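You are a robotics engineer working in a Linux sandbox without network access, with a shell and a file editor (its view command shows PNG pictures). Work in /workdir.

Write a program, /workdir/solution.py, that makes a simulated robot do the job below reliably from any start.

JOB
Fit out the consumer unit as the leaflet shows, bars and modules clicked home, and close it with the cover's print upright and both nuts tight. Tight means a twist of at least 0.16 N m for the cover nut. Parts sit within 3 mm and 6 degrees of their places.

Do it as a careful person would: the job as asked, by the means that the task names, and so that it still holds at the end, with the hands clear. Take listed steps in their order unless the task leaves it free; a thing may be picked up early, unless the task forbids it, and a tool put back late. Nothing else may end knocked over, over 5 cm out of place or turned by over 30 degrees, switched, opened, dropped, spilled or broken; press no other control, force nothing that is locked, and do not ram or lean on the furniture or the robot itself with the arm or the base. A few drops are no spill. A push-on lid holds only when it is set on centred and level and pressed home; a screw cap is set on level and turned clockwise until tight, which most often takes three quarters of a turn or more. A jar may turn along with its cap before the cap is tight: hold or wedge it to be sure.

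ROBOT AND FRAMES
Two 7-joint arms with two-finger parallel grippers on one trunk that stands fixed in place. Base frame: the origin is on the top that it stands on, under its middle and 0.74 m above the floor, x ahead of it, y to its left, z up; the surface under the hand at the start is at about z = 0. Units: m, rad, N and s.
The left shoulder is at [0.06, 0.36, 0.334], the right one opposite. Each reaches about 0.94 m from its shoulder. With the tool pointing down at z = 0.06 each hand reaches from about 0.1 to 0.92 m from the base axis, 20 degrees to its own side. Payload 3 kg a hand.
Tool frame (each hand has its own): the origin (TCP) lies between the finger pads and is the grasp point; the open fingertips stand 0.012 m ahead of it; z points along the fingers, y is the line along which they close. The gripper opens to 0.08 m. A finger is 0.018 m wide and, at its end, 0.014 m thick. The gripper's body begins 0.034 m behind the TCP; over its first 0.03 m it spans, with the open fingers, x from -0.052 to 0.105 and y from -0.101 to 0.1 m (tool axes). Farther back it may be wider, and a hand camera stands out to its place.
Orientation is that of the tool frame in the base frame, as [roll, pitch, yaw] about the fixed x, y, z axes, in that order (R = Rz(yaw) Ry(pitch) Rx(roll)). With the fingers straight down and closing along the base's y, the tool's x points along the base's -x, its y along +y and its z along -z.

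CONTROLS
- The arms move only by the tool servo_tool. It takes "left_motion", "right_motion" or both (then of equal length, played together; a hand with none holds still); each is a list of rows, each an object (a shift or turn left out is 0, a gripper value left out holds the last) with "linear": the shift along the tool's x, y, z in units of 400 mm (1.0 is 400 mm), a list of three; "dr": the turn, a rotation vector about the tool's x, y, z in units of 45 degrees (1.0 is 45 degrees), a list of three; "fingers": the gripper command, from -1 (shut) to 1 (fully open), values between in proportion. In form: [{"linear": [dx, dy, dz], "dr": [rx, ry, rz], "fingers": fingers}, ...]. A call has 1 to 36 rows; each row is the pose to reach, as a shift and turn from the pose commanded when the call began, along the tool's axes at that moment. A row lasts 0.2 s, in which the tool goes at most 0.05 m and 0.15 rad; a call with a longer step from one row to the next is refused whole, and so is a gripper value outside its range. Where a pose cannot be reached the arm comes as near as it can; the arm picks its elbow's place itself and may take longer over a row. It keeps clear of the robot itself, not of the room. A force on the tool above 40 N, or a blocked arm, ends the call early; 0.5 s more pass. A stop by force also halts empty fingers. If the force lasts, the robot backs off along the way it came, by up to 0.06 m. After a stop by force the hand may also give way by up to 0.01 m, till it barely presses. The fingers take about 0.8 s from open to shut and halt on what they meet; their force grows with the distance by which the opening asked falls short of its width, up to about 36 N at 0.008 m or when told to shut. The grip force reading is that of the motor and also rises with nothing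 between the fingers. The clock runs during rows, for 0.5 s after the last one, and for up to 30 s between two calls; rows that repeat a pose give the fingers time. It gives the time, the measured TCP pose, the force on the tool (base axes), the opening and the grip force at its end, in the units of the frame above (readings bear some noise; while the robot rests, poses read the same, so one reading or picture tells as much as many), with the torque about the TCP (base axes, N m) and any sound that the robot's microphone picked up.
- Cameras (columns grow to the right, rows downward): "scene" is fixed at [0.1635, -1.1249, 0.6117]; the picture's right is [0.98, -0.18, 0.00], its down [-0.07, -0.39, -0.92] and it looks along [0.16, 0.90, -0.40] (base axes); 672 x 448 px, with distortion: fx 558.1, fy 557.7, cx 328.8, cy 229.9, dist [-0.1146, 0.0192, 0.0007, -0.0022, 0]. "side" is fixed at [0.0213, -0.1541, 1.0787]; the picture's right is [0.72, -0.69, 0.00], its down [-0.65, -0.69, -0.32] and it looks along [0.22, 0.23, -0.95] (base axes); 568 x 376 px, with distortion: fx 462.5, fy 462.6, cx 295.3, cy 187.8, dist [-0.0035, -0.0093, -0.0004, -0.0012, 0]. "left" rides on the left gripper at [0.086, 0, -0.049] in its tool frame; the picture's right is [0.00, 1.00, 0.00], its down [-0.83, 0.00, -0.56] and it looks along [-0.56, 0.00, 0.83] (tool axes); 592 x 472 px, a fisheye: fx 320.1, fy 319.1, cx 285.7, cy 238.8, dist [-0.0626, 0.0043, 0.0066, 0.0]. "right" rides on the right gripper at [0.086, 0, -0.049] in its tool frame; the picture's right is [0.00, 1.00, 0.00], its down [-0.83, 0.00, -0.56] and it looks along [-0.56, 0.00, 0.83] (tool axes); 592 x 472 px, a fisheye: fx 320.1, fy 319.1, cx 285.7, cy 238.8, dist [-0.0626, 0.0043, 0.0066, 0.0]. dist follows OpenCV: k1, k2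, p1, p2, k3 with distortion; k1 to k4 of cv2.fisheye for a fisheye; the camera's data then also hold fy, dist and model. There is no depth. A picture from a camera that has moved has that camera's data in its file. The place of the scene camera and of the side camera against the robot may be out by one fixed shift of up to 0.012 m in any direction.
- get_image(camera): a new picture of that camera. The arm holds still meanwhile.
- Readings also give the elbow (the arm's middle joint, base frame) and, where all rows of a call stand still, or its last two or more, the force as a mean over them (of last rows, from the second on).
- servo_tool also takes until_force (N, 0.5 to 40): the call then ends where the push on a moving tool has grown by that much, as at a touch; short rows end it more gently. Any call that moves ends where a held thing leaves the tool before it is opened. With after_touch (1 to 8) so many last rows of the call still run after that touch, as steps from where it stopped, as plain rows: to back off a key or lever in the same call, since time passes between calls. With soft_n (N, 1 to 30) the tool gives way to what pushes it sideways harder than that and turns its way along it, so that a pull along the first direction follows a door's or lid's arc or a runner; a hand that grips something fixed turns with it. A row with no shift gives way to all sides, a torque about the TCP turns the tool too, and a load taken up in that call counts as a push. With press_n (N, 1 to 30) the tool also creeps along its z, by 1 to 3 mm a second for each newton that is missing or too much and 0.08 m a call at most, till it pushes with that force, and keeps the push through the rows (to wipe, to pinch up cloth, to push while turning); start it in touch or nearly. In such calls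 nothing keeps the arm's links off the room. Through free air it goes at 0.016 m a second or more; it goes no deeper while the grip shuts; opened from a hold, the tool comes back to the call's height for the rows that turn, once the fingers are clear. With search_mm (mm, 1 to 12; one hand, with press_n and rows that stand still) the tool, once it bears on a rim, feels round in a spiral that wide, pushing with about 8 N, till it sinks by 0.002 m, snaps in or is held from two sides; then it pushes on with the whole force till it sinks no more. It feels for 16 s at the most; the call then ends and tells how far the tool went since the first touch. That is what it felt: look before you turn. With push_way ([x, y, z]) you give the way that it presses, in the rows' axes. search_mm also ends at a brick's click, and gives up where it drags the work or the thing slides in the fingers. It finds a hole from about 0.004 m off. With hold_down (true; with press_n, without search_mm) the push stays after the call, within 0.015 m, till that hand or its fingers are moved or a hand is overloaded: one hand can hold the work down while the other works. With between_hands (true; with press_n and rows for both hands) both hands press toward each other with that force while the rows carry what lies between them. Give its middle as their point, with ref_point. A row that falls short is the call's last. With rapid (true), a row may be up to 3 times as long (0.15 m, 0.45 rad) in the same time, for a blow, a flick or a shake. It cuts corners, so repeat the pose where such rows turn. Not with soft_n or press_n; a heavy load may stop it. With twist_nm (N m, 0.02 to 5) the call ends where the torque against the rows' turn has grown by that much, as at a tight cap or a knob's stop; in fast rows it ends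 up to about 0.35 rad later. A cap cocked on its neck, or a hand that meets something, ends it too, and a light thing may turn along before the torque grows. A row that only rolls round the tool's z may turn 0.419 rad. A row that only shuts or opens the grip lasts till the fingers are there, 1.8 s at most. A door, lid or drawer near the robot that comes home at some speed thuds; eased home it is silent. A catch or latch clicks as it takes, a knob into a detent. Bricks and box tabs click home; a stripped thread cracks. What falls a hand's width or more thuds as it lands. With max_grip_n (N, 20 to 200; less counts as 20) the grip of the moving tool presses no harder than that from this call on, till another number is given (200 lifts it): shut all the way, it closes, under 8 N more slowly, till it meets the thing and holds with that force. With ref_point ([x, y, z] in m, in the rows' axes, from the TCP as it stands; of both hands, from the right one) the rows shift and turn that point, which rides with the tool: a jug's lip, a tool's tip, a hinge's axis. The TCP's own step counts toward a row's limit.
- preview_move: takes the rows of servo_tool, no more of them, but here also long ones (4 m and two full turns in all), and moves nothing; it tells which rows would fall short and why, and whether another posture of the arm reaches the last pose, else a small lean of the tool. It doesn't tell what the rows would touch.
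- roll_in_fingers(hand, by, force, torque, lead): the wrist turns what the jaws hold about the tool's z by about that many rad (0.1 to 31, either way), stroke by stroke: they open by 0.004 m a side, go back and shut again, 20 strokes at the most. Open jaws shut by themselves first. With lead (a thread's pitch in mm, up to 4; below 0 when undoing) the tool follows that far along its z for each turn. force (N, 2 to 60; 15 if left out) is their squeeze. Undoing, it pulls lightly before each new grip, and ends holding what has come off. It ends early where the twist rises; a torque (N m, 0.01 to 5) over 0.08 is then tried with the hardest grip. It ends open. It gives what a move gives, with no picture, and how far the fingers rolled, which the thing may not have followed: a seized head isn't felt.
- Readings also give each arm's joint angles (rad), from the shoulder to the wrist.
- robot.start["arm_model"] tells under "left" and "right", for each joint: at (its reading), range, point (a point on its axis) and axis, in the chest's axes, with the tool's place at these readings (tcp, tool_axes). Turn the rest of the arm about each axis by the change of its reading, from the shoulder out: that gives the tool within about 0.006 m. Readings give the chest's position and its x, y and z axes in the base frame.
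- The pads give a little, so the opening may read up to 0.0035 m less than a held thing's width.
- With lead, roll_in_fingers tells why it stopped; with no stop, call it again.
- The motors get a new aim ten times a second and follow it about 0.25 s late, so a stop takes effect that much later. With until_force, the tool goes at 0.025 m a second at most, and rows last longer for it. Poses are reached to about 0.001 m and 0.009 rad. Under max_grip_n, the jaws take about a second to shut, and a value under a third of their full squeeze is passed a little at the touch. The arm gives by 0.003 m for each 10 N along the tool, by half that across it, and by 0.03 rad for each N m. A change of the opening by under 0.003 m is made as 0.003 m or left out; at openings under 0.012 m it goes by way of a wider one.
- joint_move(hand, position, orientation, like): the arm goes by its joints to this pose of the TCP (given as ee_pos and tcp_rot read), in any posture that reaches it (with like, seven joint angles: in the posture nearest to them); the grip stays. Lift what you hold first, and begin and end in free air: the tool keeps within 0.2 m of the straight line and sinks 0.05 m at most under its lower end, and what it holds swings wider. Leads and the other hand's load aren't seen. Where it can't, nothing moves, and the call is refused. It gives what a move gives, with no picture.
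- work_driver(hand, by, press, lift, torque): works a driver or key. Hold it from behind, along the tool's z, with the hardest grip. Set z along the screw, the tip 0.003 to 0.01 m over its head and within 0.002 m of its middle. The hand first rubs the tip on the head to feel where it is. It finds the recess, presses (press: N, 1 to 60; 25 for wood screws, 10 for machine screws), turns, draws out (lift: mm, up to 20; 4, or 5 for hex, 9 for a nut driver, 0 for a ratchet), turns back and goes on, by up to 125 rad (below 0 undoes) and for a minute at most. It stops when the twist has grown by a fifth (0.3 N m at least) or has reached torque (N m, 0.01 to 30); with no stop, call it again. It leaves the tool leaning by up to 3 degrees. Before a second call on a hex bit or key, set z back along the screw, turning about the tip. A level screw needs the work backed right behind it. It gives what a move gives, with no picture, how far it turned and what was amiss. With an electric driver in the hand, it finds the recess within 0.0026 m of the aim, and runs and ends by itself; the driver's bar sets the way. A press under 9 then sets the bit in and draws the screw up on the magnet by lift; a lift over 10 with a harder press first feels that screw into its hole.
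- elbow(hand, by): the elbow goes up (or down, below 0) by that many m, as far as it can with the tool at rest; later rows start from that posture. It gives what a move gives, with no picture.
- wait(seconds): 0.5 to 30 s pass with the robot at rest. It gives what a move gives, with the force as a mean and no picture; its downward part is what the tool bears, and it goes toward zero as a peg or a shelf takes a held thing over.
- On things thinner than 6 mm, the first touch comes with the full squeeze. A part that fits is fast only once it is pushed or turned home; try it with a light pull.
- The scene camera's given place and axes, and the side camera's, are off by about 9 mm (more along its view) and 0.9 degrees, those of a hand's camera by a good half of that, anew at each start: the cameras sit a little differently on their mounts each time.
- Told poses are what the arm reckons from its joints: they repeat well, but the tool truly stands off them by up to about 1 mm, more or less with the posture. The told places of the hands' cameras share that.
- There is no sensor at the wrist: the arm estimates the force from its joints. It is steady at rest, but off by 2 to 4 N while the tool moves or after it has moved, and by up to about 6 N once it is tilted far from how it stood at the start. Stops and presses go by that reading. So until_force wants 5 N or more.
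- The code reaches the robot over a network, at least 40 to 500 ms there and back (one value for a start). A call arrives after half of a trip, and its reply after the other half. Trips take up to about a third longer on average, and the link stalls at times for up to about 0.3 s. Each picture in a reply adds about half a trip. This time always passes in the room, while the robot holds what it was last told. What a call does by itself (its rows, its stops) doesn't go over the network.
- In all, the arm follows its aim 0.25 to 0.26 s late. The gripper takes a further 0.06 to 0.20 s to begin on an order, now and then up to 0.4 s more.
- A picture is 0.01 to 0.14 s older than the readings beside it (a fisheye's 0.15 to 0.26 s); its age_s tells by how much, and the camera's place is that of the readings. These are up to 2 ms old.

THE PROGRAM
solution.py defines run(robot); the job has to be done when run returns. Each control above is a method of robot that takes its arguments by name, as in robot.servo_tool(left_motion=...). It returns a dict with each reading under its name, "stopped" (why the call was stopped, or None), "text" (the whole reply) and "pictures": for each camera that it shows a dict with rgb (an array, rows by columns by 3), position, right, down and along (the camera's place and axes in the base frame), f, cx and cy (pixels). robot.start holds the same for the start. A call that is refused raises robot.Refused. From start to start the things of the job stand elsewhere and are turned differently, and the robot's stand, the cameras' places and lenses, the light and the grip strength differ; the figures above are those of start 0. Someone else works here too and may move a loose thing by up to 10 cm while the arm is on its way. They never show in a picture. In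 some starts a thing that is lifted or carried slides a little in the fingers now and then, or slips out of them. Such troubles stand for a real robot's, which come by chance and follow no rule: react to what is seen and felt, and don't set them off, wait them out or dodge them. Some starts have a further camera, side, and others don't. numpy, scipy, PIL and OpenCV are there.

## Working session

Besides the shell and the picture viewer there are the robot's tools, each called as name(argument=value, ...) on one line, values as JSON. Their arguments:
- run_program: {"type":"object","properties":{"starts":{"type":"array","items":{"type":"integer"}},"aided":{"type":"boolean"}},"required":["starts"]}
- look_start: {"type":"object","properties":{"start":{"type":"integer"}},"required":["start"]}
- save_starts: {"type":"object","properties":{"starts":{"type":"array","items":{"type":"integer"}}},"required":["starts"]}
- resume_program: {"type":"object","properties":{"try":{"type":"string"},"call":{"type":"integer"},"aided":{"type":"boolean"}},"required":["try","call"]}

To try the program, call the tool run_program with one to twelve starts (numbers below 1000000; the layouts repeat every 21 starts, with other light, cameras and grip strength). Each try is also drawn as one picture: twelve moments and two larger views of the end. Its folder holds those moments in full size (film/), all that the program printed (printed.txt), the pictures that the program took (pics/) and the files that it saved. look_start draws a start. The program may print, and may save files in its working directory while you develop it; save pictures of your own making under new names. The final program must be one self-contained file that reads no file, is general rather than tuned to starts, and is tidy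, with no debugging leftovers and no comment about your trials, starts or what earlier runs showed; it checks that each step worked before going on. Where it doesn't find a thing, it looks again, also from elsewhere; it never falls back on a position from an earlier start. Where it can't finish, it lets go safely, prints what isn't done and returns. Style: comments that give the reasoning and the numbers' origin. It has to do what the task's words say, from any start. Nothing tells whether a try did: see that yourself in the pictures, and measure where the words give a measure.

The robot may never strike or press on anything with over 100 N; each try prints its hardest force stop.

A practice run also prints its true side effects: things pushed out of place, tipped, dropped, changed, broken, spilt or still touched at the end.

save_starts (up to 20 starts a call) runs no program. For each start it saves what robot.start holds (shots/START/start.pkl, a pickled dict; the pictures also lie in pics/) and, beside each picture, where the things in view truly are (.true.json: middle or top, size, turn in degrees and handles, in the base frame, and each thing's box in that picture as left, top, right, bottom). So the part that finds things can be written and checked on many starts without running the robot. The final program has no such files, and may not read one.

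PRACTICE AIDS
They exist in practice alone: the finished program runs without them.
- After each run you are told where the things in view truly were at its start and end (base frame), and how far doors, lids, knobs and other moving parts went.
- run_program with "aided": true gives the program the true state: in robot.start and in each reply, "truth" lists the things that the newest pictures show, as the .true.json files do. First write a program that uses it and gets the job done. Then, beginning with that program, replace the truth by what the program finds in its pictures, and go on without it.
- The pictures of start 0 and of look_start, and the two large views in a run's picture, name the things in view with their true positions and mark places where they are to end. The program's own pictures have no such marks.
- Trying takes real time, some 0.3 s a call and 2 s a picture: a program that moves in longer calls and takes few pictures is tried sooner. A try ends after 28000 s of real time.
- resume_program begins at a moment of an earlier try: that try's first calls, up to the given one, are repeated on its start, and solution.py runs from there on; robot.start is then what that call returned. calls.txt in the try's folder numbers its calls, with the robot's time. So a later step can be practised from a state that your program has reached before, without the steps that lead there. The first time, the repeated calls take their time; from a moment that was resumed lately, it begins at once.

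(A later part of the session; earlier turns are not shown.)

```bash
cd /workdir && wc -l src/* dev/*.py | tail -80 | head -30 && cat src/_head.txt src/a_base.py src/b_kin.py src/c_model.py
```

```text
    75 src/y_run.py
    17 dev/ba0.py
    77 dev/ba1.py
    25 dev/cam.py
    41 dev/dims.py
    14 dev/e1.py
    18 dev/e2.py
    17 dev/e3.py
    20 dev/e4.py
    36 dev/e5.py
     4 dev/ed.py
     9 dev/final.py
    59 dev/hook.py
    52 dev/lib0.py
    28 dev/lib1.py
     9 dev/m1.py
    18 dev/m2.py
    26 dev/m3.py
    21 dev/meas.py
    14 dev/rv.py
    18 dev/sheet.py
     7 dev/t10.py
    18 dev/t11.py
     9 dev/t12.py
    17 dev/t13.py
    17 dev/t14.py
    10 dev/t15.py
    15 dev/t16.py
     6 dev/t17.py
    11 dev/t18.py
"""Fits out a consumer unit and closes it, with two arms and their hand cameras.

The hand cameras are first calibrated on the unit itself. All parts are then found by matching box models to the
pictures. Each part is measured again before it is taken and while it is held, and goes home by feel; a click, a
depth, a twist or a new picture confirms every step. What slips or has been moved is looked for, stood up and
taken again.
"""
import collections
import contextlib
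import functools
import itertools

import cv2
import numpy as np
from scipy.ndimage import gaussian_filter1d
from scipy.optimize import least_squares
from scipy.spatial.transform import Rotation

MM = 0.001
DEG = np.pi / 180
UP = np.array([0.0, 0.0, 1.0])


class Trouble(Exception):
    """A step did not work; the caller may try it again another way."""


class NoWay(Trouble):
    """An arm cannot get to a posture; nothing has been touched."""


# ---------------------------------------------------------------- poses (4 x 4 matrices)

def turn(axis, angle):
    """Rotation matrices about x, y or z (0, 1, 2) for any array of angles."""
    angle = np.asarray(angle, float)
    i, j = (axis + 1) % 3, (axis + 2) % 3
    R = np.zeros(angle.shape + (3, 3))
    R[..., axis, axis] = 1
    R[..., i, i] = R[..., j, j] = np.cos(angle)
    R[..., j, i] = np.sin(angle)
    R[..., i, j] = -R[..., j, i]
    return R


def pose(p=(0, 0, 0), R=None):
    T = np.eye(4)
    T[:3, 3] = p
    if R is not None:
        T[:3, :3] = R
    return T


def flat(x, y, yaw, z=0.0):
    return pose((x, y, z), turn(2, yaw))


def twist(v):
    """The pose for a shift v[:3] and a rotation vector v[3:]."""
    return pose(v[:3], cv2.Rodrigues(np.array(v[3:6], float))[0])


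def untwist(T):
    return np.r_[T[:3, 3], Rotation.from_matrix(T[:3, :3]).as_rotvec()]


def inv(T):
    return pose(-T[:3, :3].T @ T[:3, 3], T[:3, :3].T)


def apply(T, points):
    return np.asarray(points) @ T[:3, :3].T + T[:3, 3]


def moved(T, shift):
    return pose(T[:3, 3] + shift, T[:3, :3])


def raised(T, dz):
    return moved(T, UP * dz)


def yaw_of(T):
    return np.arctan2(T[1, 0], T[0, 0])


def wrap(angle, period=2 * np.pi):
    return (angle + period / 2) % period - period / 2


def downward(yaw, lean=0.0):
    """Tool pointing down with its camera toward `yaw`; a positive lean lifts the camera's side."""
    return turn(2, yaw) @ turn(1, -lean) @ np.diag([1.0, -1.0, -1.0])


# ---------------------------------------------------------------- kinematics and clearance

# Link lengths, as the distances between the axes in robot.start["arm_model"].
UPPER, FORE, CRANK, WRIST, REACH = 0.316, 0.384, 0.0825, 0.088, 0.2072

# Balls (x, y, z, radius in mm) that fill the right arm's links; the left arm is its mirror image.
BASE_BALLS = [(-50, y, -300, 75) for y in (-25, 25)] + [(0, 0, z, 82 if z < -280 else 65) for z in range(-320, -90, 35)]
SHOULDER_BALLS = [(0, -15, -95, 60), (0, -40, -50, 60), (0, -70, 0, 60), (0, 0, 0, 60), (0, 70, 0, 60)]
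UPPER_BALLS = [(0, 0, 70, 72), (0, 0, 130, 62), (0, 0, 185, 60), (0, 0, 235, 60), (40, 25, 275, 60),
               (82, 55, 316, 56), (82, -55, 316, 56)]
FORE_BALLS = [(0, 0, -330, 68), (0, 0, -270, 60), (0, 0, -220, 58), (0, 45, -170, 45), (0, 80, -120, 35),
              (0, 80, -65, 42), (0, 80, 0, 50), (0, 0, 0, 50)]
WRIST_BALLS = [(-45, -15, 0, 55), (-88, 0, -38, 47), (-88, 0, 15, 47)]
# The hand, in the tool frame: flange and its button, body, the box on -x, the camera on its stalk.
HAND_BALLS = ([(0, 0, -140, 46), (0, 0, -110, 42), (-42, -42, -125, 30)]
              + [(0, y, -75, 29) for y in range(-72, 73, 36)] + [(0, y, -51, 17) for y in range(-88, 89, 22)]
              + [(-37, y, z, 18) for y in (-8, 8) for z in (-56, -70)]
              + [(91, 0, -56, 19), (68, 0, -68, 10), (48, 0, -80, 10)])
SHUT = 0.0
OPEN = 0.08


def finger_balls(opening):
    """Each finger is 18 mm wide and 14 thick up to 6 mm behind the TCP, and spreads outward from there."""
    return [(x, side * (opening / MM / 2 + y), z, r) for side in (-1, 1) for x in (-2.5, 2.5)
            for y, z, r in ((7, 5.5, 7), (7, -2, 7.5), (11, -13, 8.5), (16, -26, 10))]


def balls(rows):
    return np.array(rows, float).reshape(-1, 4) * MM


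def carry_balls(R, origin, local):
    """Local balls riding on frames (R, origin) -> array [frame, ball, 4]."""
    centres = np.einsum('nij,kj->nki', R, local[:, :3]) + origin[:, None]
    return np.concatenate([centres, np.broadcast_to(local[:, 3:], centres.shape[:2] + (1,))], axis=2)


def ball_gap(a, b):
    """Smallest gap between two sets of balls, for each leading index."""
    apart = np.linalg.norm(a[..., :, None, :3] - b[..., None, :, :3], axis=-1)
    return (apart - a[..., :, None, 3] - b[..., None, :, 3]).min(axis=(-1, -2))


def box_gap(spheres, solids):
    """Smallest gap between balls and a list of boxes (pose of the middle, half sizes), for each leading index."""
    poses, halves = np.array([s[0] for s in solids]), np.array([s[1] for s in solids])
    local = (spheres[..., None, :, :3] - poses[:, None, :3, 3]) @ poses[:, :3, :3]
    out = np.abs(local) - halves[:, None]
    apart = np.linalg.norm(np.maximum(out, 0), axis=-1) + np.minimum(out.max(axis=-1), 0)
    return (apart - spheres[..., None, :, 3]).min(axis=(-1, -2))


def solid(T, x0, x1, y0, y1, z0, z1):
    """A box given by its bounds in mm in the frame T."""
    low, high = np.array([x0, y0, z0]) * MM, np.array([x1, y1, z1]) * MM
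    return T @ pose((low + high) / 2), (high - low) / 2


class Chain:
    """One arm's geometry. The joints turn about z, y, z, y, z, y, z of the stretched, upright arm."""

    def __init__(self, start, side):
        model = start['arm_model'][side]
        self.limits = np.array(model['range'])
        self.shoulder = np.array(start['chest position']) + model['point'][0]
        self.mirror = np.array([1.0, 1.0 if side == 'right' else -1.0, 1.0])

    def frames(self, q):
        """Axes and origins of shoulder, upper arm, forearm, wrist and tool, before mirroring."""
        R1 = turn(2, q[:, 0])
        R3 = R1 @ turn(1, q[:, 1]) @ turn(2, q[:, 2])
        R4 = R3 @ turn(1, q[:, 3])
        R5 = R4 @ turn(2, q[:, 4])
        R6 = R5 @ turn(1, q[:, 5])
        wrist = R3 @ [CRANK, 0, UPPER] + R4 @ [-CRANK, 0, FORE]
        zero = np.zeros_like(wrist)
        return (R1, zero), (R3, zero), (R5, wrist), (R6, wrist), (R6 @ turn(2, q[:, 6]), wrist + R6 @ [-WRIST, 0, REACH])

    def tool(self, q):
        R, p = self.frames(np.array([q]))[-1]
        return pose(p[0] * self.mirror + self.shoulder, R[0] * np.outer(self.mirror, self.mirror))

    def body(self, q, extra):
        """Balls of trunk, upper arm, forearm, wrist and hand; `extra` are fingers and load in the tool frame."""
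        frames = self.frames(q)
        hand = np.r_[balls(HAND_BALLS), extra * np.r_[self.mirror, 1]]
        still = np.broadcast_to(np.eye(3), frames[0][0].shape), frames[0][1]
        local = [balls(b) for b in (BASE_BALLS, SHOULDER_BALLS, UPPER_BALLS, FORE_BALLS, WRIST_BALLS)] + [hand]
        parts = [carry_balls(*f, b) * np.r_[self.mirror, 1] + np.r_[self.shoulder, 0]
                 for f, b in zip((still,) + frames, local)]
        return [np.concatenate(parts[:2], axis=1)] + parts[2:]

    def postures(self, T, count=72):
        """All postures that reach T, in closed form, for `count` angles of the last joint."""
        R = T[:3, :3] * np.outer(self.mirror, self.mirror)
        hub = (T[:3, 3] - self.shoulder) * self.mirror - REACH * R[:, 2]
        q7 = np.arange(count) * 2 * np.pi / count - np.arctan2(hub @ R[:, 1], hub @ R[:, 0])
        R6 = R @ turn(2, -q7)
        v = np.einsum('nij,ni->nj', R6, hub + WRIST * R6[:, :, 0])
        a, b = np.hypot(CRANK, UPPER), np.hypot(CRANK, FORE)
        with np.errstate(invalid='ignore'):
            q4 = np.arctan2(CRANK, UPPER) + np.arctan2(CRANK, FORE) + np.arccos(((v * v).sum(1) - a * a - b * b) / (2 * a * b))
            v4 = turn(1, -q4) @ [CRANK, 0, UPPER] + [-CRANK, 0, FORE]
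            swing = np.arcsin(-v[:, 1] / v4[:, 0])
        found = []
        for q5 in (swing, np.pi - swing):
            q6 = np.arctan2(v4[:, 0] * np.cos(q5), v4[:, 2]) - np.arctan2(v[:, 0], v[:, 2])
            R3 = R6 @ turn(1, -q6) @ turn(2, -q5) @ turn(1, -q4)
            for s in (1, -1):
                found.append(np.c_[np.arctan2(s * R3[:, 1, 2], s * R3[:, 0, 2]), s * np.arccos(np.clip(R3[:, 2, 2], -1, 1)),
                                   np.arctan2(s * R3[:, 2, 1], -s * R3[:, 2, 0]), q4, q5, q6, q7])
        middle = self.limits.mean(axis=1)
        q = np.concatenate(found)
        q = wrap(q[np.isfinite(q).all(axis=1)] - middle) + middle
        return q[self.slack(q) > 0]

    def follow(self, q, T):
        """The posture for a nearby pose that is reached from q with the least joint motion."""
        for _ in range(3):
            R, p = self.frames(q + np.r_[np.zeros((1, 7)), 1e-5 * np.eye(7)])[-1]
            slopes = np.c_[p[1:] - p[0], 0.2 * Rotation.from_matrix(R[1:] @ R[0].T).as_rotvec()].T / 1e-5
            spin = Rotation.from_matrix(T[:3, :3] * np.outer(self.mirror, self.mirror) @ R[0].T).as_rotvec()
            miss = np.r_[(T[:3, 3] - self.shoulder) * self.mirror - p[0], 0.2 * spin]
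            q = q + slopes.T @ np.linalg.solve(slopes @ slopes.T + 1e-5 * np.eye(6), miss)
        return q

    def slack(self, q):
        """How far the joint nearest to its end is from it."""
        return np.minimum(q - self.limits[:, 0], self.limits[:, 1] - q).min(axis=-1)

    def own_gap(self, body):
        trunk, upper, fore, wrist, hand = body
        far = np.concatenate([fore[:, 3:], wrist, hand], axis=1)
        return np.minimum.reduce([ball_gap(far, trunk), ball_gap(far[:, 3:], upper[:, :4]),
                                  ball_gap(hand[:, 3:], fore[:, :6]) + 0.01])


# ---------------------------------------------------------------- the things of the job

# Colours of upward faces after white balance, with the floor of the case as 1.
PAINT = {'case': (1, 1, 1), 'light': (1.28, 1.28, 1.28), 'white': (1.45, 1.45, 1.45), 'dark': (0.44, 0.44, 0.44),
         'black': (0.36, 0.35, 0.35), 'hole': (0.25, 0.24, 0.23), 'slate': (0.92, 0.93, 0.96),
         'red': (1.1, 0.38, 0.35), 'yellow': (1.33, 1.07, 0.27), 'purple': (0.65, 0.46, 0.9), 'blue': (0.35, 0.6, 1.2),
         'green': (0.35, 0.87, 0.47), 'orange': (1.42, 0.73, 0.39), 'navy': (0.27, 0.33, 0.62), 'moss': (0.28, 0.56, 0.26),
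         'brass': (1.25, 1.0, 0.5), 'copper': (1.1, 0.5, 0.18), 'nut': (1.1, 0.78, 0.25),
         'knurl': (1.35, 0.87, 0.22), 'bore': (0.22, 0.14, 0.04), 'wood': (1.0, 0.84, 0.57), 'board': (1.0, 0.93, 0.78), 'hidden': (0, 0, 0)}
PAINTS = list(PAINT)
COLOURS = np.array([PAINT[name] for name in PAINTS], np.float32)
SIDE_SHADE = np.array([0.63, 0.61, 0.56])  # upright faces get less light, partly off the wood

# All measures are in mm, taken from calibrated hand-camera pictures. In a thing's own frame x runs to the
# right and y away from the viewer as the leaflet shows it, and z = 0 is its underside.
PITCH = 18.0
RAIL_SEAT, POCKET_SEAT, NOTCH_SEAT = 22.0, 25.0, 21.0
SHOULDER, NOSE, LEVER = 44.5, 66.0, 73.0
STUD_X, POST_TOP, STUD_TOP = 134.0, 78.0, 92.0
POCKET_X, POCKET_Y, NOTCH_X, WALL_Y, SLOT_Y = 60.0, 62.0, 60.0, -88.5, -36.5
WALL_TOP, COVER_TOP, NUT_TOP, TOOTH = 45.0, 37.6, 18.0, 10.0
# The leaflet's row, from the end stop to the right; the strip in the case repeats it.
ROW = [('red', -99), ('yellow', -63), ('purple', -36), ('blue', -18), ('blue', 0), ('black', 18), ('green', 36),
       ('green', 54), ('orange', 72), ('blank', 90), ('blank', 108)]


def block(paint, x, y, half_x, half_y, z0, z1, round_=False, edges=True):
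    return x - half_x, y - half_y, z0, x + half_x, y + half_y, z1, PAINTS.index(paint), round_, edges


def patch(paint, x, y, half_x, half_y, z, round_=False, edges=True):
    return block(paint, x, y, half_x, half_y, z - 0.1, z, round_, edges)


class Shape:
    """Upright boxes and cylinders with their paint: enough to predict a picture and to keep clear of the thing."""

    def __init__(self, blocks):
        self.rows = rows = np.array(blocks, float)
        self.low, self.high = rows[:, :3] * MM, rows[:, 3:6] * MM
        self.paint, self.round, self.edged = rows[:, 6].astype(int), rows[:, 7] > 0, rows[:, 8] > 0
        self.middle, self.half = (self.low + self.high) / 2, (self.high - self.low) / 2
        self.bulky = self.half[:, 2] > 0.5 * MM
        self.radius = np.linalg.norm(np.abs(self.middle) + self.half, axis=1).max()
        self.least, self.most = self.low.min(axis=0), self.high.max(axis=0)
        self.centre, self.size = (self.least + self.most) / 2, self.most - self.least

    def shifted(self, by):
        return self.rows + np.r_[by / MM, by / MM, 0, 0, 0]

    def solids(self, T):
        return [(T @ pose(m), h) for m, h in zip(self.middle[self.bulky], self.half[self.bulky])]

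    def bounds(self, T):
        return T @ pose(self.centre), self.size / 2

    def resting(self, R):
        """The pose in which the shape, turned by R, lies on the table with its middle over the origin."""
        return pose(UP * (np.abs(R[2]) @ self.size / 2), R) @ pose(-self.centre)

    def wire(self, T):
        """Points along the edges of the box around the whole shape, as balls without size."""
        ticks = np.array(list(itertools.product(np.linspace(0, 1, 7), repeat=3)))
        ticks = ticks[(ticks % 1 == 0).sum(axis=1) >= 2]
        points = self.least + self.size * ticks
        return np.c_[apply(T, points), np.zeros(len(points))]

    def cast(self, origin, rays):
        """Distance, paint and surface normal where rays (in the shape's frame) first meet it."""
        origin = np.broadcast_to(origin, rays.shape)
        rays = np.where(np.abs(rays) < 1e-9, 1e-9, rays)
        a, b = (self.low - origin[:, None]) / rays[:, None], (self.high - origin[:, None]) / rays[:, None]
        enter, leave = np.minimum(a, b), np.maximum(a, b)
        if self.round.any():
            off, way = origin[:, None, :2] - self.middle[self.round, :2], rays[:, None, :2]
            square = (way ** 2).sum(-1)
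            mid = -(off * way).sum(-1) / square
            spare = (self.half[self.round, 0] ** 2 - ((off + mid[..., None] * way) ** 2).sum(-1)) / square
            span = np.sign(spare) * np.sqrt(np.abs(spare))
            enter[:, self.round, :2], leave[:, self.round, :2] = (mid - span)[..., None], (mid + span)[..., None]
        near = enter.max(axis=2)
        near[(near > leave.min(axis=2)) | (near < 0)] = np.inf
        every, first = np.arange(len(rays)), near.argmin(axis=1)
        face = np.eye(3)[enter[every, first].argmax(axis=1)]
        return near[every, first], self.paint[first], -face * np.sign(rays)

    def outline(self, eye, step):
        """Points along the edges and their directions; a cylinder's flanks are where `eye` sees them."""
        points, ways = [], []
        for m, h, is_round, bulky in zip(*(a[self.edged] for a in (self.middle, self.half, self.round, self.bulky))):
            lines = []
            if is_round:
                angles = np.linspace(0, 2 * np.pi, max(8, int(2 * np.pi * h[0] / step)), endpoint=False)
                radial = np.c_[np.cos(angles), np.sin(angles), 0 * angles]
                for level in (1, -1)[:1 + bulky]:
                    points.append(m + radial * h[0] + level * UP * h[2])
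                    ways.append(np.cross(UP, radial))
                across = np.cross(UP, eye - m)
                lines = [(m + s * h[0] * across / np.linalg.norm(across), 2) for s in (-1, 1) if bulky]
            else:
                for signs in itertools.product((-1, 0, 1), repeat=3):
                    if signs.count(0) == 1 and (bulky or signs[2] == 1):
                        lines.append((m + h * signs, signs.index(0)))
            for centre, axis in lines:
                count = int(np.clip(2 * h[axis] / step, 1, 30))
                way = np.tile(np.eye(3)[axis], (count, 1))
                points.append(centre + way * ((np.arange(count) + 1) / (count + 1) * 2 - 1)[:, None] * h[axis])
                ways.append(way)
        return np.concatenate(points), np.concatenate(ways)


def module_shape(colour):
    poles = (-PITCH / 2, PITCH / 2) if colour in ('red', 'yellow') else (0,)
    half = len(poles) * PITCH / 2 - 0.2
    blocks = [block('light', 0, 0, half, 41, 6, SHOULDER), block('light', 0, 0, half, 22.5, SHOULDER, NOSE)]
    blocks += [block('light', 0, y, half, 11.5, 0, 6, edges=False) for y in (-29.5, 29.5)]
    blocks += [patch('hole', x, SLOT_Y, 4.25, 1.75, SHOULDER + 0.15) for x in poles]
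    if colour == 'blank':
        return Shape(blocks)
    blocks += [patch('dark', x, y, 3.75, 3.75, SHOULDER + 0.4, True) for x in poles for y in (32, -28.5)]
    blocks.append(patch(colour, 0, 13.5, half - 0.75, 7.5, NOSE + 0.9))
    if colour == 'orange':
        return Shape(blocks + [block(colour, 0, -8, 6, 6, NOSE, 70, True)])
    return Shape(blocks + [patch('dark', 0, -7, half - 2.5, 9, NOSE + 0.9),
                           block(colour, 0, -11.75, half - 2.8, 3.25, NOSE, LEVER, edges=False)])


def unit_shape():
    blocks = [block('board', 0, 0, 157, 102, 0, 12, edges=False), block('case', 0, 0, 142, 87, 12, 15, edges=False),
              block('case', 0, -WALL_Y, 145, 1.5, 12, 45), block('case', 0, WALL_Y, 47, 1.5, 12, 45),
              block('case', 2, 0, 120, 12.5, 15, 20.5, edges=False), block('black', -119.5, 0, 2, 21, 15, 49, edges=False),
              patch('white', 0, -55, 117.5, 8, 15.2, edges=False)]
    for s, colour in ((-1, 'blue'), (1, 'green')):
        blocks += [block('case', s * 143.5, 0, 1.5, 87, 12, 45), block('case', s * 109, WALL_Y, 36, 1.5, 12, 45),
                   block('case', s * NOTCH_X, WALL_Y, 13, 1.5, 12, NOTCH_SEAT, edges=False),
                   block('case', 2, s * 15, 120, 2.5, 15, 27.5, edges=False),
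                   block('light', s * STUD_X, 0, 6, 6, 15, POST_TOP, True, False),
                   block('light', s * STUD_X, 0, 2.5, 2.5, POST_TOP, STUD_TOP, True, False),
                   block('case', s * POCKET_X, POCKET_Y, 44, 8, 15, POCKET_SEAT, edges=False),
                   patch(colour, s * POCKET_X, POCKET_Y, 41, 6, POCKET_SEAT + 0.1)]
        for r in (-1, 1):
            blocks += [block('case', s * POCKET_X, POCKET_Y + r * 9.25, 46.5, 1.25, 15, 28, edges=False),
                       block('case', s * POCKET_X + r * 45.25, POCKET_Y, 1.25, 8, 15, 28, edges=False)]
    blocks += [patch('dark', x, 0, 8, 2.5, 20.6) for x in range(-100, 101, 40)]
    blocks += [patch('slate' if colour == 'blank' else colour, x, -55, 17 if x < -50 else 8, 7, 15.3) for colour, x in ROW]
    return Shape(blocks)


def bar_shape(colour):
    return Shape([block(colour, 0, 0, 43, 7, 0, 14), block('brass', 0, 0, 40, 4, 14, 22)])


def cover_shape():
    blocks = [patch('yellow', -100, -68, 7, 7, COVER_TOP + 0.2, True, False)]
    for s in (-1, 1):
        blocks += [block('white', 0, s * 56.8, 145.5, 33.6, COVER_TOP - 3, COVER_TOP),
                   block('white', s * 131.85, 0, 13.65, 23.2, COVER_TOP - 3, COVER_TOP),
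                   block('white', 0, s * 88.9, 145.5, 1.5, 0, COVER_TOP - 3, edges=False),
                   block('white', s * 144, 0, 1.5, 87, 0, COVER_TOP - 3, edges=False),
                   block('light', 0, s * 60, 26, 6, COVER_TOP, 56),
                   patch('hole', s * STUD_X, 0, 3.5, 3.5, COVER_TOP + 0.1, True)]
    return Shape(blocks)


MODULES, BARS = list(dict(ROW)), ['neutral', 'earth']
SHAPES = {colour: module_shape(colour) for colour in MODULES}
SHAPES.update(
    unit=unit_shape(), cover=cover_shape(), neutral=bar_shape('navy'), earth=bar_shape('moss'),
    inlet=Shape([block('black', 0, y, 15.2, 2.3, 0.9, 24) for y in (-4.5, 4.5)] + [block('black', 0, 0, 12, 2.2, 0.9, 24)]),
    comb=Shape([block('slate', 0, 0, 62, 4, 10, 21)] + [block('copper', x, 0, 3.2, 0.9, 0, 10) for x in range(-54, 55, 18)]),
    holder=Shape([block('wood', 0, y, 57, 8, -5, TOOTH, edges=False) for y in (-10, 10)]),
    nut=Shape([block('knurl', 0, 0, 10, 10, 6, NUT_TOP, True), block('knurl', 0, 0, 5.3, 5.3, 0, 6, True),
               patch('nut', 0, 0, 9.9, 9.9, NUT_TOP + 0.05, True, False), patch('bore', 0, 0, 2.8, 2.8, NUT_TOP + 0.1, True),
               patch('bore', 0, 0, 2.8, 2.8, 0, True)]))
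# The leaflet's board, with z along it from its foot; it leans back by 30 degrees on a light stand 140 mm deep.
LEAFLET, LEANING = Shape([block('white', 1, 0, 1, 210, 7, 307)]), pose(R=turn(1, 30 * DEG))
TABLE = Shape([block('wood', 400, 0, 450, 750, -40, 0, edges=False)])


def hand_shape(opening):
    """What the hand hides from its own camera, with a little to spare."""
    y = opening / MM / 2
    return Shape([block('hidden', 0, 0, 22, 104, -100, -32)]
                 + [block('hidden', 0, s * (y + 7.5), 10.5, 8.3, -12, 13.5) for s in (-1, 1)]
                 + [block('hidden', 0, s * (y + 15), 12, 14, -36, -7) for s in (-1, 1)])
```

```bash
cd /workdir && cat src/f_arm.py src/g_cell.py
```

```text
# ---------------------------------------------------------------- moving an arm

PARKED = np.array([-1.4, -0.3, 0.0, 1.9, 0.0, 1.54, 0.0])  # high up and swung out to its own side
SELF_GAP = 0.027  # the robot itself refuses to come nearer than about 25 mm to its own body
ROOM_GAP, TRAVEL_GAP = 0.012, 0.024  # kept from the room in slow and in fast moves
WORLD = np.eye(4)


class Arm:
    def __init__(self, cell, side):
        self.cell, self.side, self.chain = cell, side, Chain(cell.robot.start, side)
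        self.mount, self.white = np.eye(4), np.full(3, 150.0)
        self.load = self.held = self.width = None  # the thing in the fingers, its pose in the tool frame, their opening
        self.failures = []  # tool poses at which a grasp did not work
        self.note(cell.robot.start)
        self.aim = self.tool

    def note(self, reply):
        self.q = np.array(reply[self.side + '_joint angles'])
        self.tool = pose(reply[self.side + '_ee_pos'], Rotation.from_euler('xyz', reply[self.side + '_tcp_rot']).as_matrix())
        self.force = np.array(reply[self.side + '_ft_force'])
        self.torque = np.array(reply[self.side + '_ft_torque'])
        self.opening = reply[self.side + '_gripper_width']

    @property
    def other(self):
        return next(arm for arm in self.cell.arms if arm is not self)

    def look(self):
        """A picture at rest; the fisheye's pictures are up to 0.26 s old, so the arm first waits."""
        self.cell.call('wait', seconds=0.5)
        picture = self.cell.listen(self.cell.robot.get_image(camera=self.side))['pictures'][self.side]
        return View(picture, self.tool, self.opening, self.mount, self.white)

    # ----- planning

    def burden(self):
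        fingers = balls(finger_balls(self.opening))
        return fingers if self.load is None else np.r_[fingers, self.load.shape.wire(self.held)]

    def spare(self, q, extra, low=False, beside=None):
        """How much room each posture leaves beyond what it needs; `low` lets the hand go down among the things."""
        body = self.chain.body(q, extra)
        if beside is None:
            beside = PARKED if self.other.load is None else self.other.q
        neighbour = np.concatenate(self.other.chain.body(np.array([beside]), balls(finger_balls(OPEN))), axis=1)
        moving = np.concatenate(body[1:4] if low else body[1:], axis=1)
        return np.minimum.reduce([self.chain.own_gap(body) - SELF_GAP, 0.2 * (self.chain.slack(q) - 0.04),
                                  ball_gap(np.concatenate(body[1:], axis=1), neighbour) - SELF_GAP,
                                  box_gap(moving, self.cell.keep_out()) - (ROOM_GAP if low else TRAVEL_GAP)])

    def ranked(self, T, extra, low=False):
        """The clear postures for a pose with their costs, best first: arm in one plane, room to spare."""
        q = self.chain.postures(T)
        if not len(q):
            return []
        spare = self.spare(q, extra, low)
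        cost = 8 * (np.abs(q[:, 2]) + np.abs(q[:, 4])) + 3 * np.abs(q[:, 6]) + 800 * np.clip(0.02 - spare, 0, 1)
        cost += 15 * (np.abs(q[:, 4]) > np.pi / 2)  # a wrist turned over takes a wide swing to turn back
        return [(cost[i], q[i]) for i in np.argsort(cost) if spare[i] > 0]

    def clear_along(self, q, poses, opening):
        """For each of some low poses in turn, whether the arm gets there from q with room to spare."""
        for T in poses:
            q = self.chain.follow(self.chain.follow(q, T), T)
            yield self.spare(q[None], balls(finger_balls(opening)), low=True)[0] > 0

    def route(self, goal):
        """Postures up to `goal` between which the joints can move straight, by trees grown from both ends."""
        def spare(q):
            return self.spare(q, self.burden(), beside=self.other.q)

        least = min(0, spare(np.array([self.q, goal])).min()) - 0.001

        def joined(a, b):
            line = np.linspace(a, b, int(np.abs(a - b).max() / 0.03) + 2)
            return spare(line[::6]).min() > least and spare(line).min() > least

        def length(path):
            return np.linalg.norm(np.diff(path, axis=0) * [2, 2, 2, 2, 1, 1, 0.5], axis=1).sum()

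        if joined(self.q, goal):
            return [goal]
        dice, trees = np.random.default_rng(0), ([[self.q]], [[goal]])
        for scatter in np.linspace(0.15, 1.0, 12):
            vias = self.q + (goal - self.q) * dice.random((150, 1)) + dice.normal(size=(150, 7)) * scatter
            vias = vias[spare(vias) > 0.005]
            for via in sorted(vias, key=lambda q: length([self.q, q, goal]))[:20]:
                links = [next((path + [via] for path in sorted(tree, key=lambda p: length(p + [via]))[:4]
                               if joined(path[-1], via)), None) for tree in trees]
                if all(links):
                    return links[0][1:] + links[1][-2::-1]
                for tree, link in zip(trees, links):
                    tree += [link] if link else []
        raise NoWay(f'the {self.side} arm has no clear way')

    # ----- moving

    def travel(self, goal):
        """Through free air to a posture. Legs that bow much, or that the robot refuses, are cut in two."""
        ahead = self.route(goal)
        while ahead:
            q = ahead[0]
            line = np.array([self.chain.tool(p)[:3, 3] for p in np.linspace(self.q, q, 9)])
            bow = np.linalg.norm(line - np.linspace(line[0], line[-1], 9), axis=1).max()
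            if bow < 0.12 and line[:, 2].min() > line[[0, -1], 2].min() - 0.03 and self.swing(q):
                ahead.pop(0)
            elif np.abs(q - self.q).max() > 0.15:
                ahead.insert(0, (self.q + q) / 2)
            else:
                raise NoWay(f'the {self.side} arm refuses to go on')

    def swing(self, q):
        T = self.chain.tool(q)
        try:
            self.cell.call('joint_move', hand=self.side, position=T[:3, 3].tolist(), like=q.tolist(),
                           orientation=Rotation.from_matrix(T[:3, :3]).as_euler('xyz').tolist())
        except Trouble:
            return False
        self.aim = T
        self.check_arrival(0.008)
        return True

    def check_arrival(self, within):
        miss = untwist(inv(self.aim) @ self.tool)
        if self.cell.stopped or np.linalg.norm(miss[:3]) > within or np.linalg.norm(miss[3:]) > 0.05:
            self.aim = self.tool
            raise Trouble(self.cell.stopped or f'the {self.side} hand did not get where it was sent')

    def travel_to(self, T):
        options = self.ranked(T, self.burden())
        if not options:
            raise Trouble(f'the {self.side} arm cannot reach a pose')
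        self.travel(min(options, key=lambda o: o[0] + 3 * np.abs(o[1] - self.q).sum())[1])

    def park(self):
        if np.abs(self.q - PARKED).max() > 0.15:
            self.travel(PARKED)

    def take_over(self):
        """Only one arm works at a time; the other is parked well out of its way."""
        self.other.park()

    def row(self, T, opening=None):
        change = untwist(inv(self.aim) @ T)
        row = {'linear': (change[:3] / 0.4).tolist(), 'dr': (change[3:] / (45 * DEG)).tolist()}
        return row if opening is None else {**row, 'fingers': float(np.clip(opening / 0.04 - 1, -1, 1))}

    def reaches(self, poses):
        reply = self.cell.robot.preview_move(**{self.side + '_motion': [self.row(T) for T in poses]})
        return 'fall short' not in self.cell.listen(reply)['text']

    def play(self, poses, opening=None, **options):
        """One row for each pose, in calls of 36. Returns why the robot stopped on the way, or None."""
        for first in range(0, len(poses), 36):
            part = poses[first:first + 36]
            self.cell.call('servo_tool', **{self.side + '_motion': [self.row(T, opening) for T in part]}, **options)
            self.aim = self.tool if self.cell.stopped else part[-1]
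            if self.cell.stopped:
                break
        return self.cell.stopped

    def go(self, T, step=0.02, turn_step=0.1, **options):
        """Straight to a pose, at most `step` a row."""
        change = untwist(inv(self.aim) @ T)
        count = int(max(np.linalg.norm(change[:3]) / step, np.linalg.norm(change[3:]) / turn_step)) + 1
        return self.play([self.aim @ twist(change * i / count) for i in range(1, count + 1)], **options)

    def move(self, T, **options):
        """As go, where nothing should be in the way."""
        self.go(T, **options)
        self.check_arrival(0.003)

    def grip(self, opening):
        """The jolt of a touch can stop the call and halt the fingers; then they are told again."""
        for _ in range(3):
            if not self.go(self.aim, opening=opening):
                break

    def has_failed_at(self, T):
        return any(np.abs(untwist(inv(P) @ T) / ([0.012] * 3 + [0.15] * 3)).max() < 1 for P in self.failures)


# ---------------------------------------------------------------- the work place

# How many times a thing that lies on each of the FACES must be turned over before it can be fitted. The jaws cannot
# span a bar or the comb lengthwise, so from their side these go by way of standing on end; the comb is taken from there.
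TURNINGS = {**dict.fromkeys(MODULES + ['inlet', 'nut'], (0, 1, 1, 1, 1, 2)), **dict.fromkeys(BARS, (0, 1, 1, 2, 2, 2)),
            'comb': (0, 0, 0, 1, 1, 1), 'cover': (0, 9, 9, 9, 9, 9)}


def face_of(shape, T):
    """Which of the FACES a shape at T lies on, flat on the table or in the comb's holder; None if it leans or lies higher."""
    face = (FACES[:, 2] @ T[2, :3]).argmax()
    level = FACES[face, 2] @ T[2, :3] > np.cos(5 * DEG)
    return face if level and apply(T, shape.centre)[2] - np.abs(FACES[face, 2]) @ shape.size / 2 < 6.5 * MM else None


class Thing:
    def __init__(self, kind, T):
        self.kind, self.shape, self.T = kind, SHAPES[kind], T
        self.seated, self.tries = kind == 'holder', 0

    @property
    def fallen(self):
        """The cover can be taken by its handles wherever it lies."""
        face = face_of(self.shape, self.T)
        return not self.seated and self.kind != 'cover' and (face is None or TURNINGS[self.kind][face] > 0)


class Cell:
    """The robot and what it knows of the things before it."""

    def __init__(self, robot):
        self.robot, self.stopped = robot, None
        self.clicks = 0  # how many catches hold: each snaps as it takes and pops as it lets go
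        self.arms = self.left, self.right = Arm(self, 'left'), Arm(self, 'right')
        self.unit = self.leaflet = self.table = None
        self.things, self.last_seen = [], []

    def call(self, control, **arguments):
        try:
            reply = getattr(self.robot, control)(**arguments)
        except self.robot.Refused as refusal:
            raise Trouble(f'{control} was refused: {refusal}')
        for arm in self.arms:
            arm.note(reply)
        self.stopped = reply['stopped']
        return self.listen(reply)

    def listen(self, reply):
        sounds = str(reply.get('heard'))
        self.clicks += sounds.count('snap') - sounds.count('pop')
        return reply

    def clipped(self):
        """The seated things that should have clicked."""
        return [t for t in self.things if t.seated and t.kind in MODULES + BARS]

    def lose(self, thing):
        self.things.remove(thing)
        self.last_seen.append(thing.T[:2, 3])

    def loose(self, kind=None):
        return [t for t in self.things if not t.seated and kind in (None, t.kind)]

    def note_table(self):
        """The table is convex, so it lies under everything between the things and the arms that stand on it."""
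        feet = [shape.wire(T)[:, :2] for shape, T in self.scene()] + [arm.chain.shoulder[None, :2] for arm in self.arms]
        self.table = cv2.convexHull(np.concatenate(feet).astype(np.float32))

    def furniture(self):
        """Table, wall, the mast between the arms, the leaflet's stand, and the corners beyond the table's ends, where
        the room's posts stand. Until the unit and the leaflet have been measured, all room that they may take is kept."""
        fixed = [solid(WORLD, -300, 900, -900, 900, -100, 0), solid(WORLD, 750, 900, -900, 900, 0, 1500),
                 solid(WORLD, -200, 85, -55, 55, 0, 150), solid(WORLD, -400, 20, -45, 45, 0, 1500)]
        y, doubt = (0, 110) if self.unit is None else (self.unit[1, 3], 0)
        if self.leaflet is None:
            stand = solid(pose((0.48, y, 0)) @ LEANING, 0, 250, -290 - doubt, 290 + doubt, -30, 345)
        else:
            stand = solid(self.leaflet, -9, 160, -220, 220, -30, 320)
        return fixed + [stand, solid(pose((0, y, 0)), 590, 900, -1200, doubt - 610, 0, 1500),
                        solid(pose((0, y, 0)), 590, 900, 610 - doubt, 1200, 0, 1500)]

    def keep_out(self):
        """What a travelling arm stays clear of: the furniture, the loose things' height, the unit with its cover."""
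        solids = self.furniture() + [solid(WORLD, -300, 900, -900, 900, -100, 75)]
        return solids if self.unit is None else solids + [solid(self.unit, -150, 150, -95, 95, 0, 102)]

    def scene(self, without=None):
        """What the pictures should show, as (shape, pose)."""
        things = [(t.shape, t.T) for t in self.things if t is not without]
        return things if self.unit is None or without == 'unit' else things + [(SHAPES['unit'], self.unit)]

    def backdrop(self):
        """The scene, and as hidden what has no model: the leaflet, the mast and the arms' bases."""
        bases = [block('hidden', *arm.chain.shoulder[:2] / MM - (20, 0), 105, 105, 0, 330, True) for arm in self.arms]
        return self.scene() + [(Shape(bases), WORLD)] + [(Shape([block('hidden', 0, 0, *half[:2] / MM, -half[2] / MM, half[2] / MM)]), T)
                                                         for T, half in self.furniture()[1:5]]

    def solids(self, without=None):
        return self.furniture() + [s for shape, T in self.scene(without) for s in shape.solids(T)]
```

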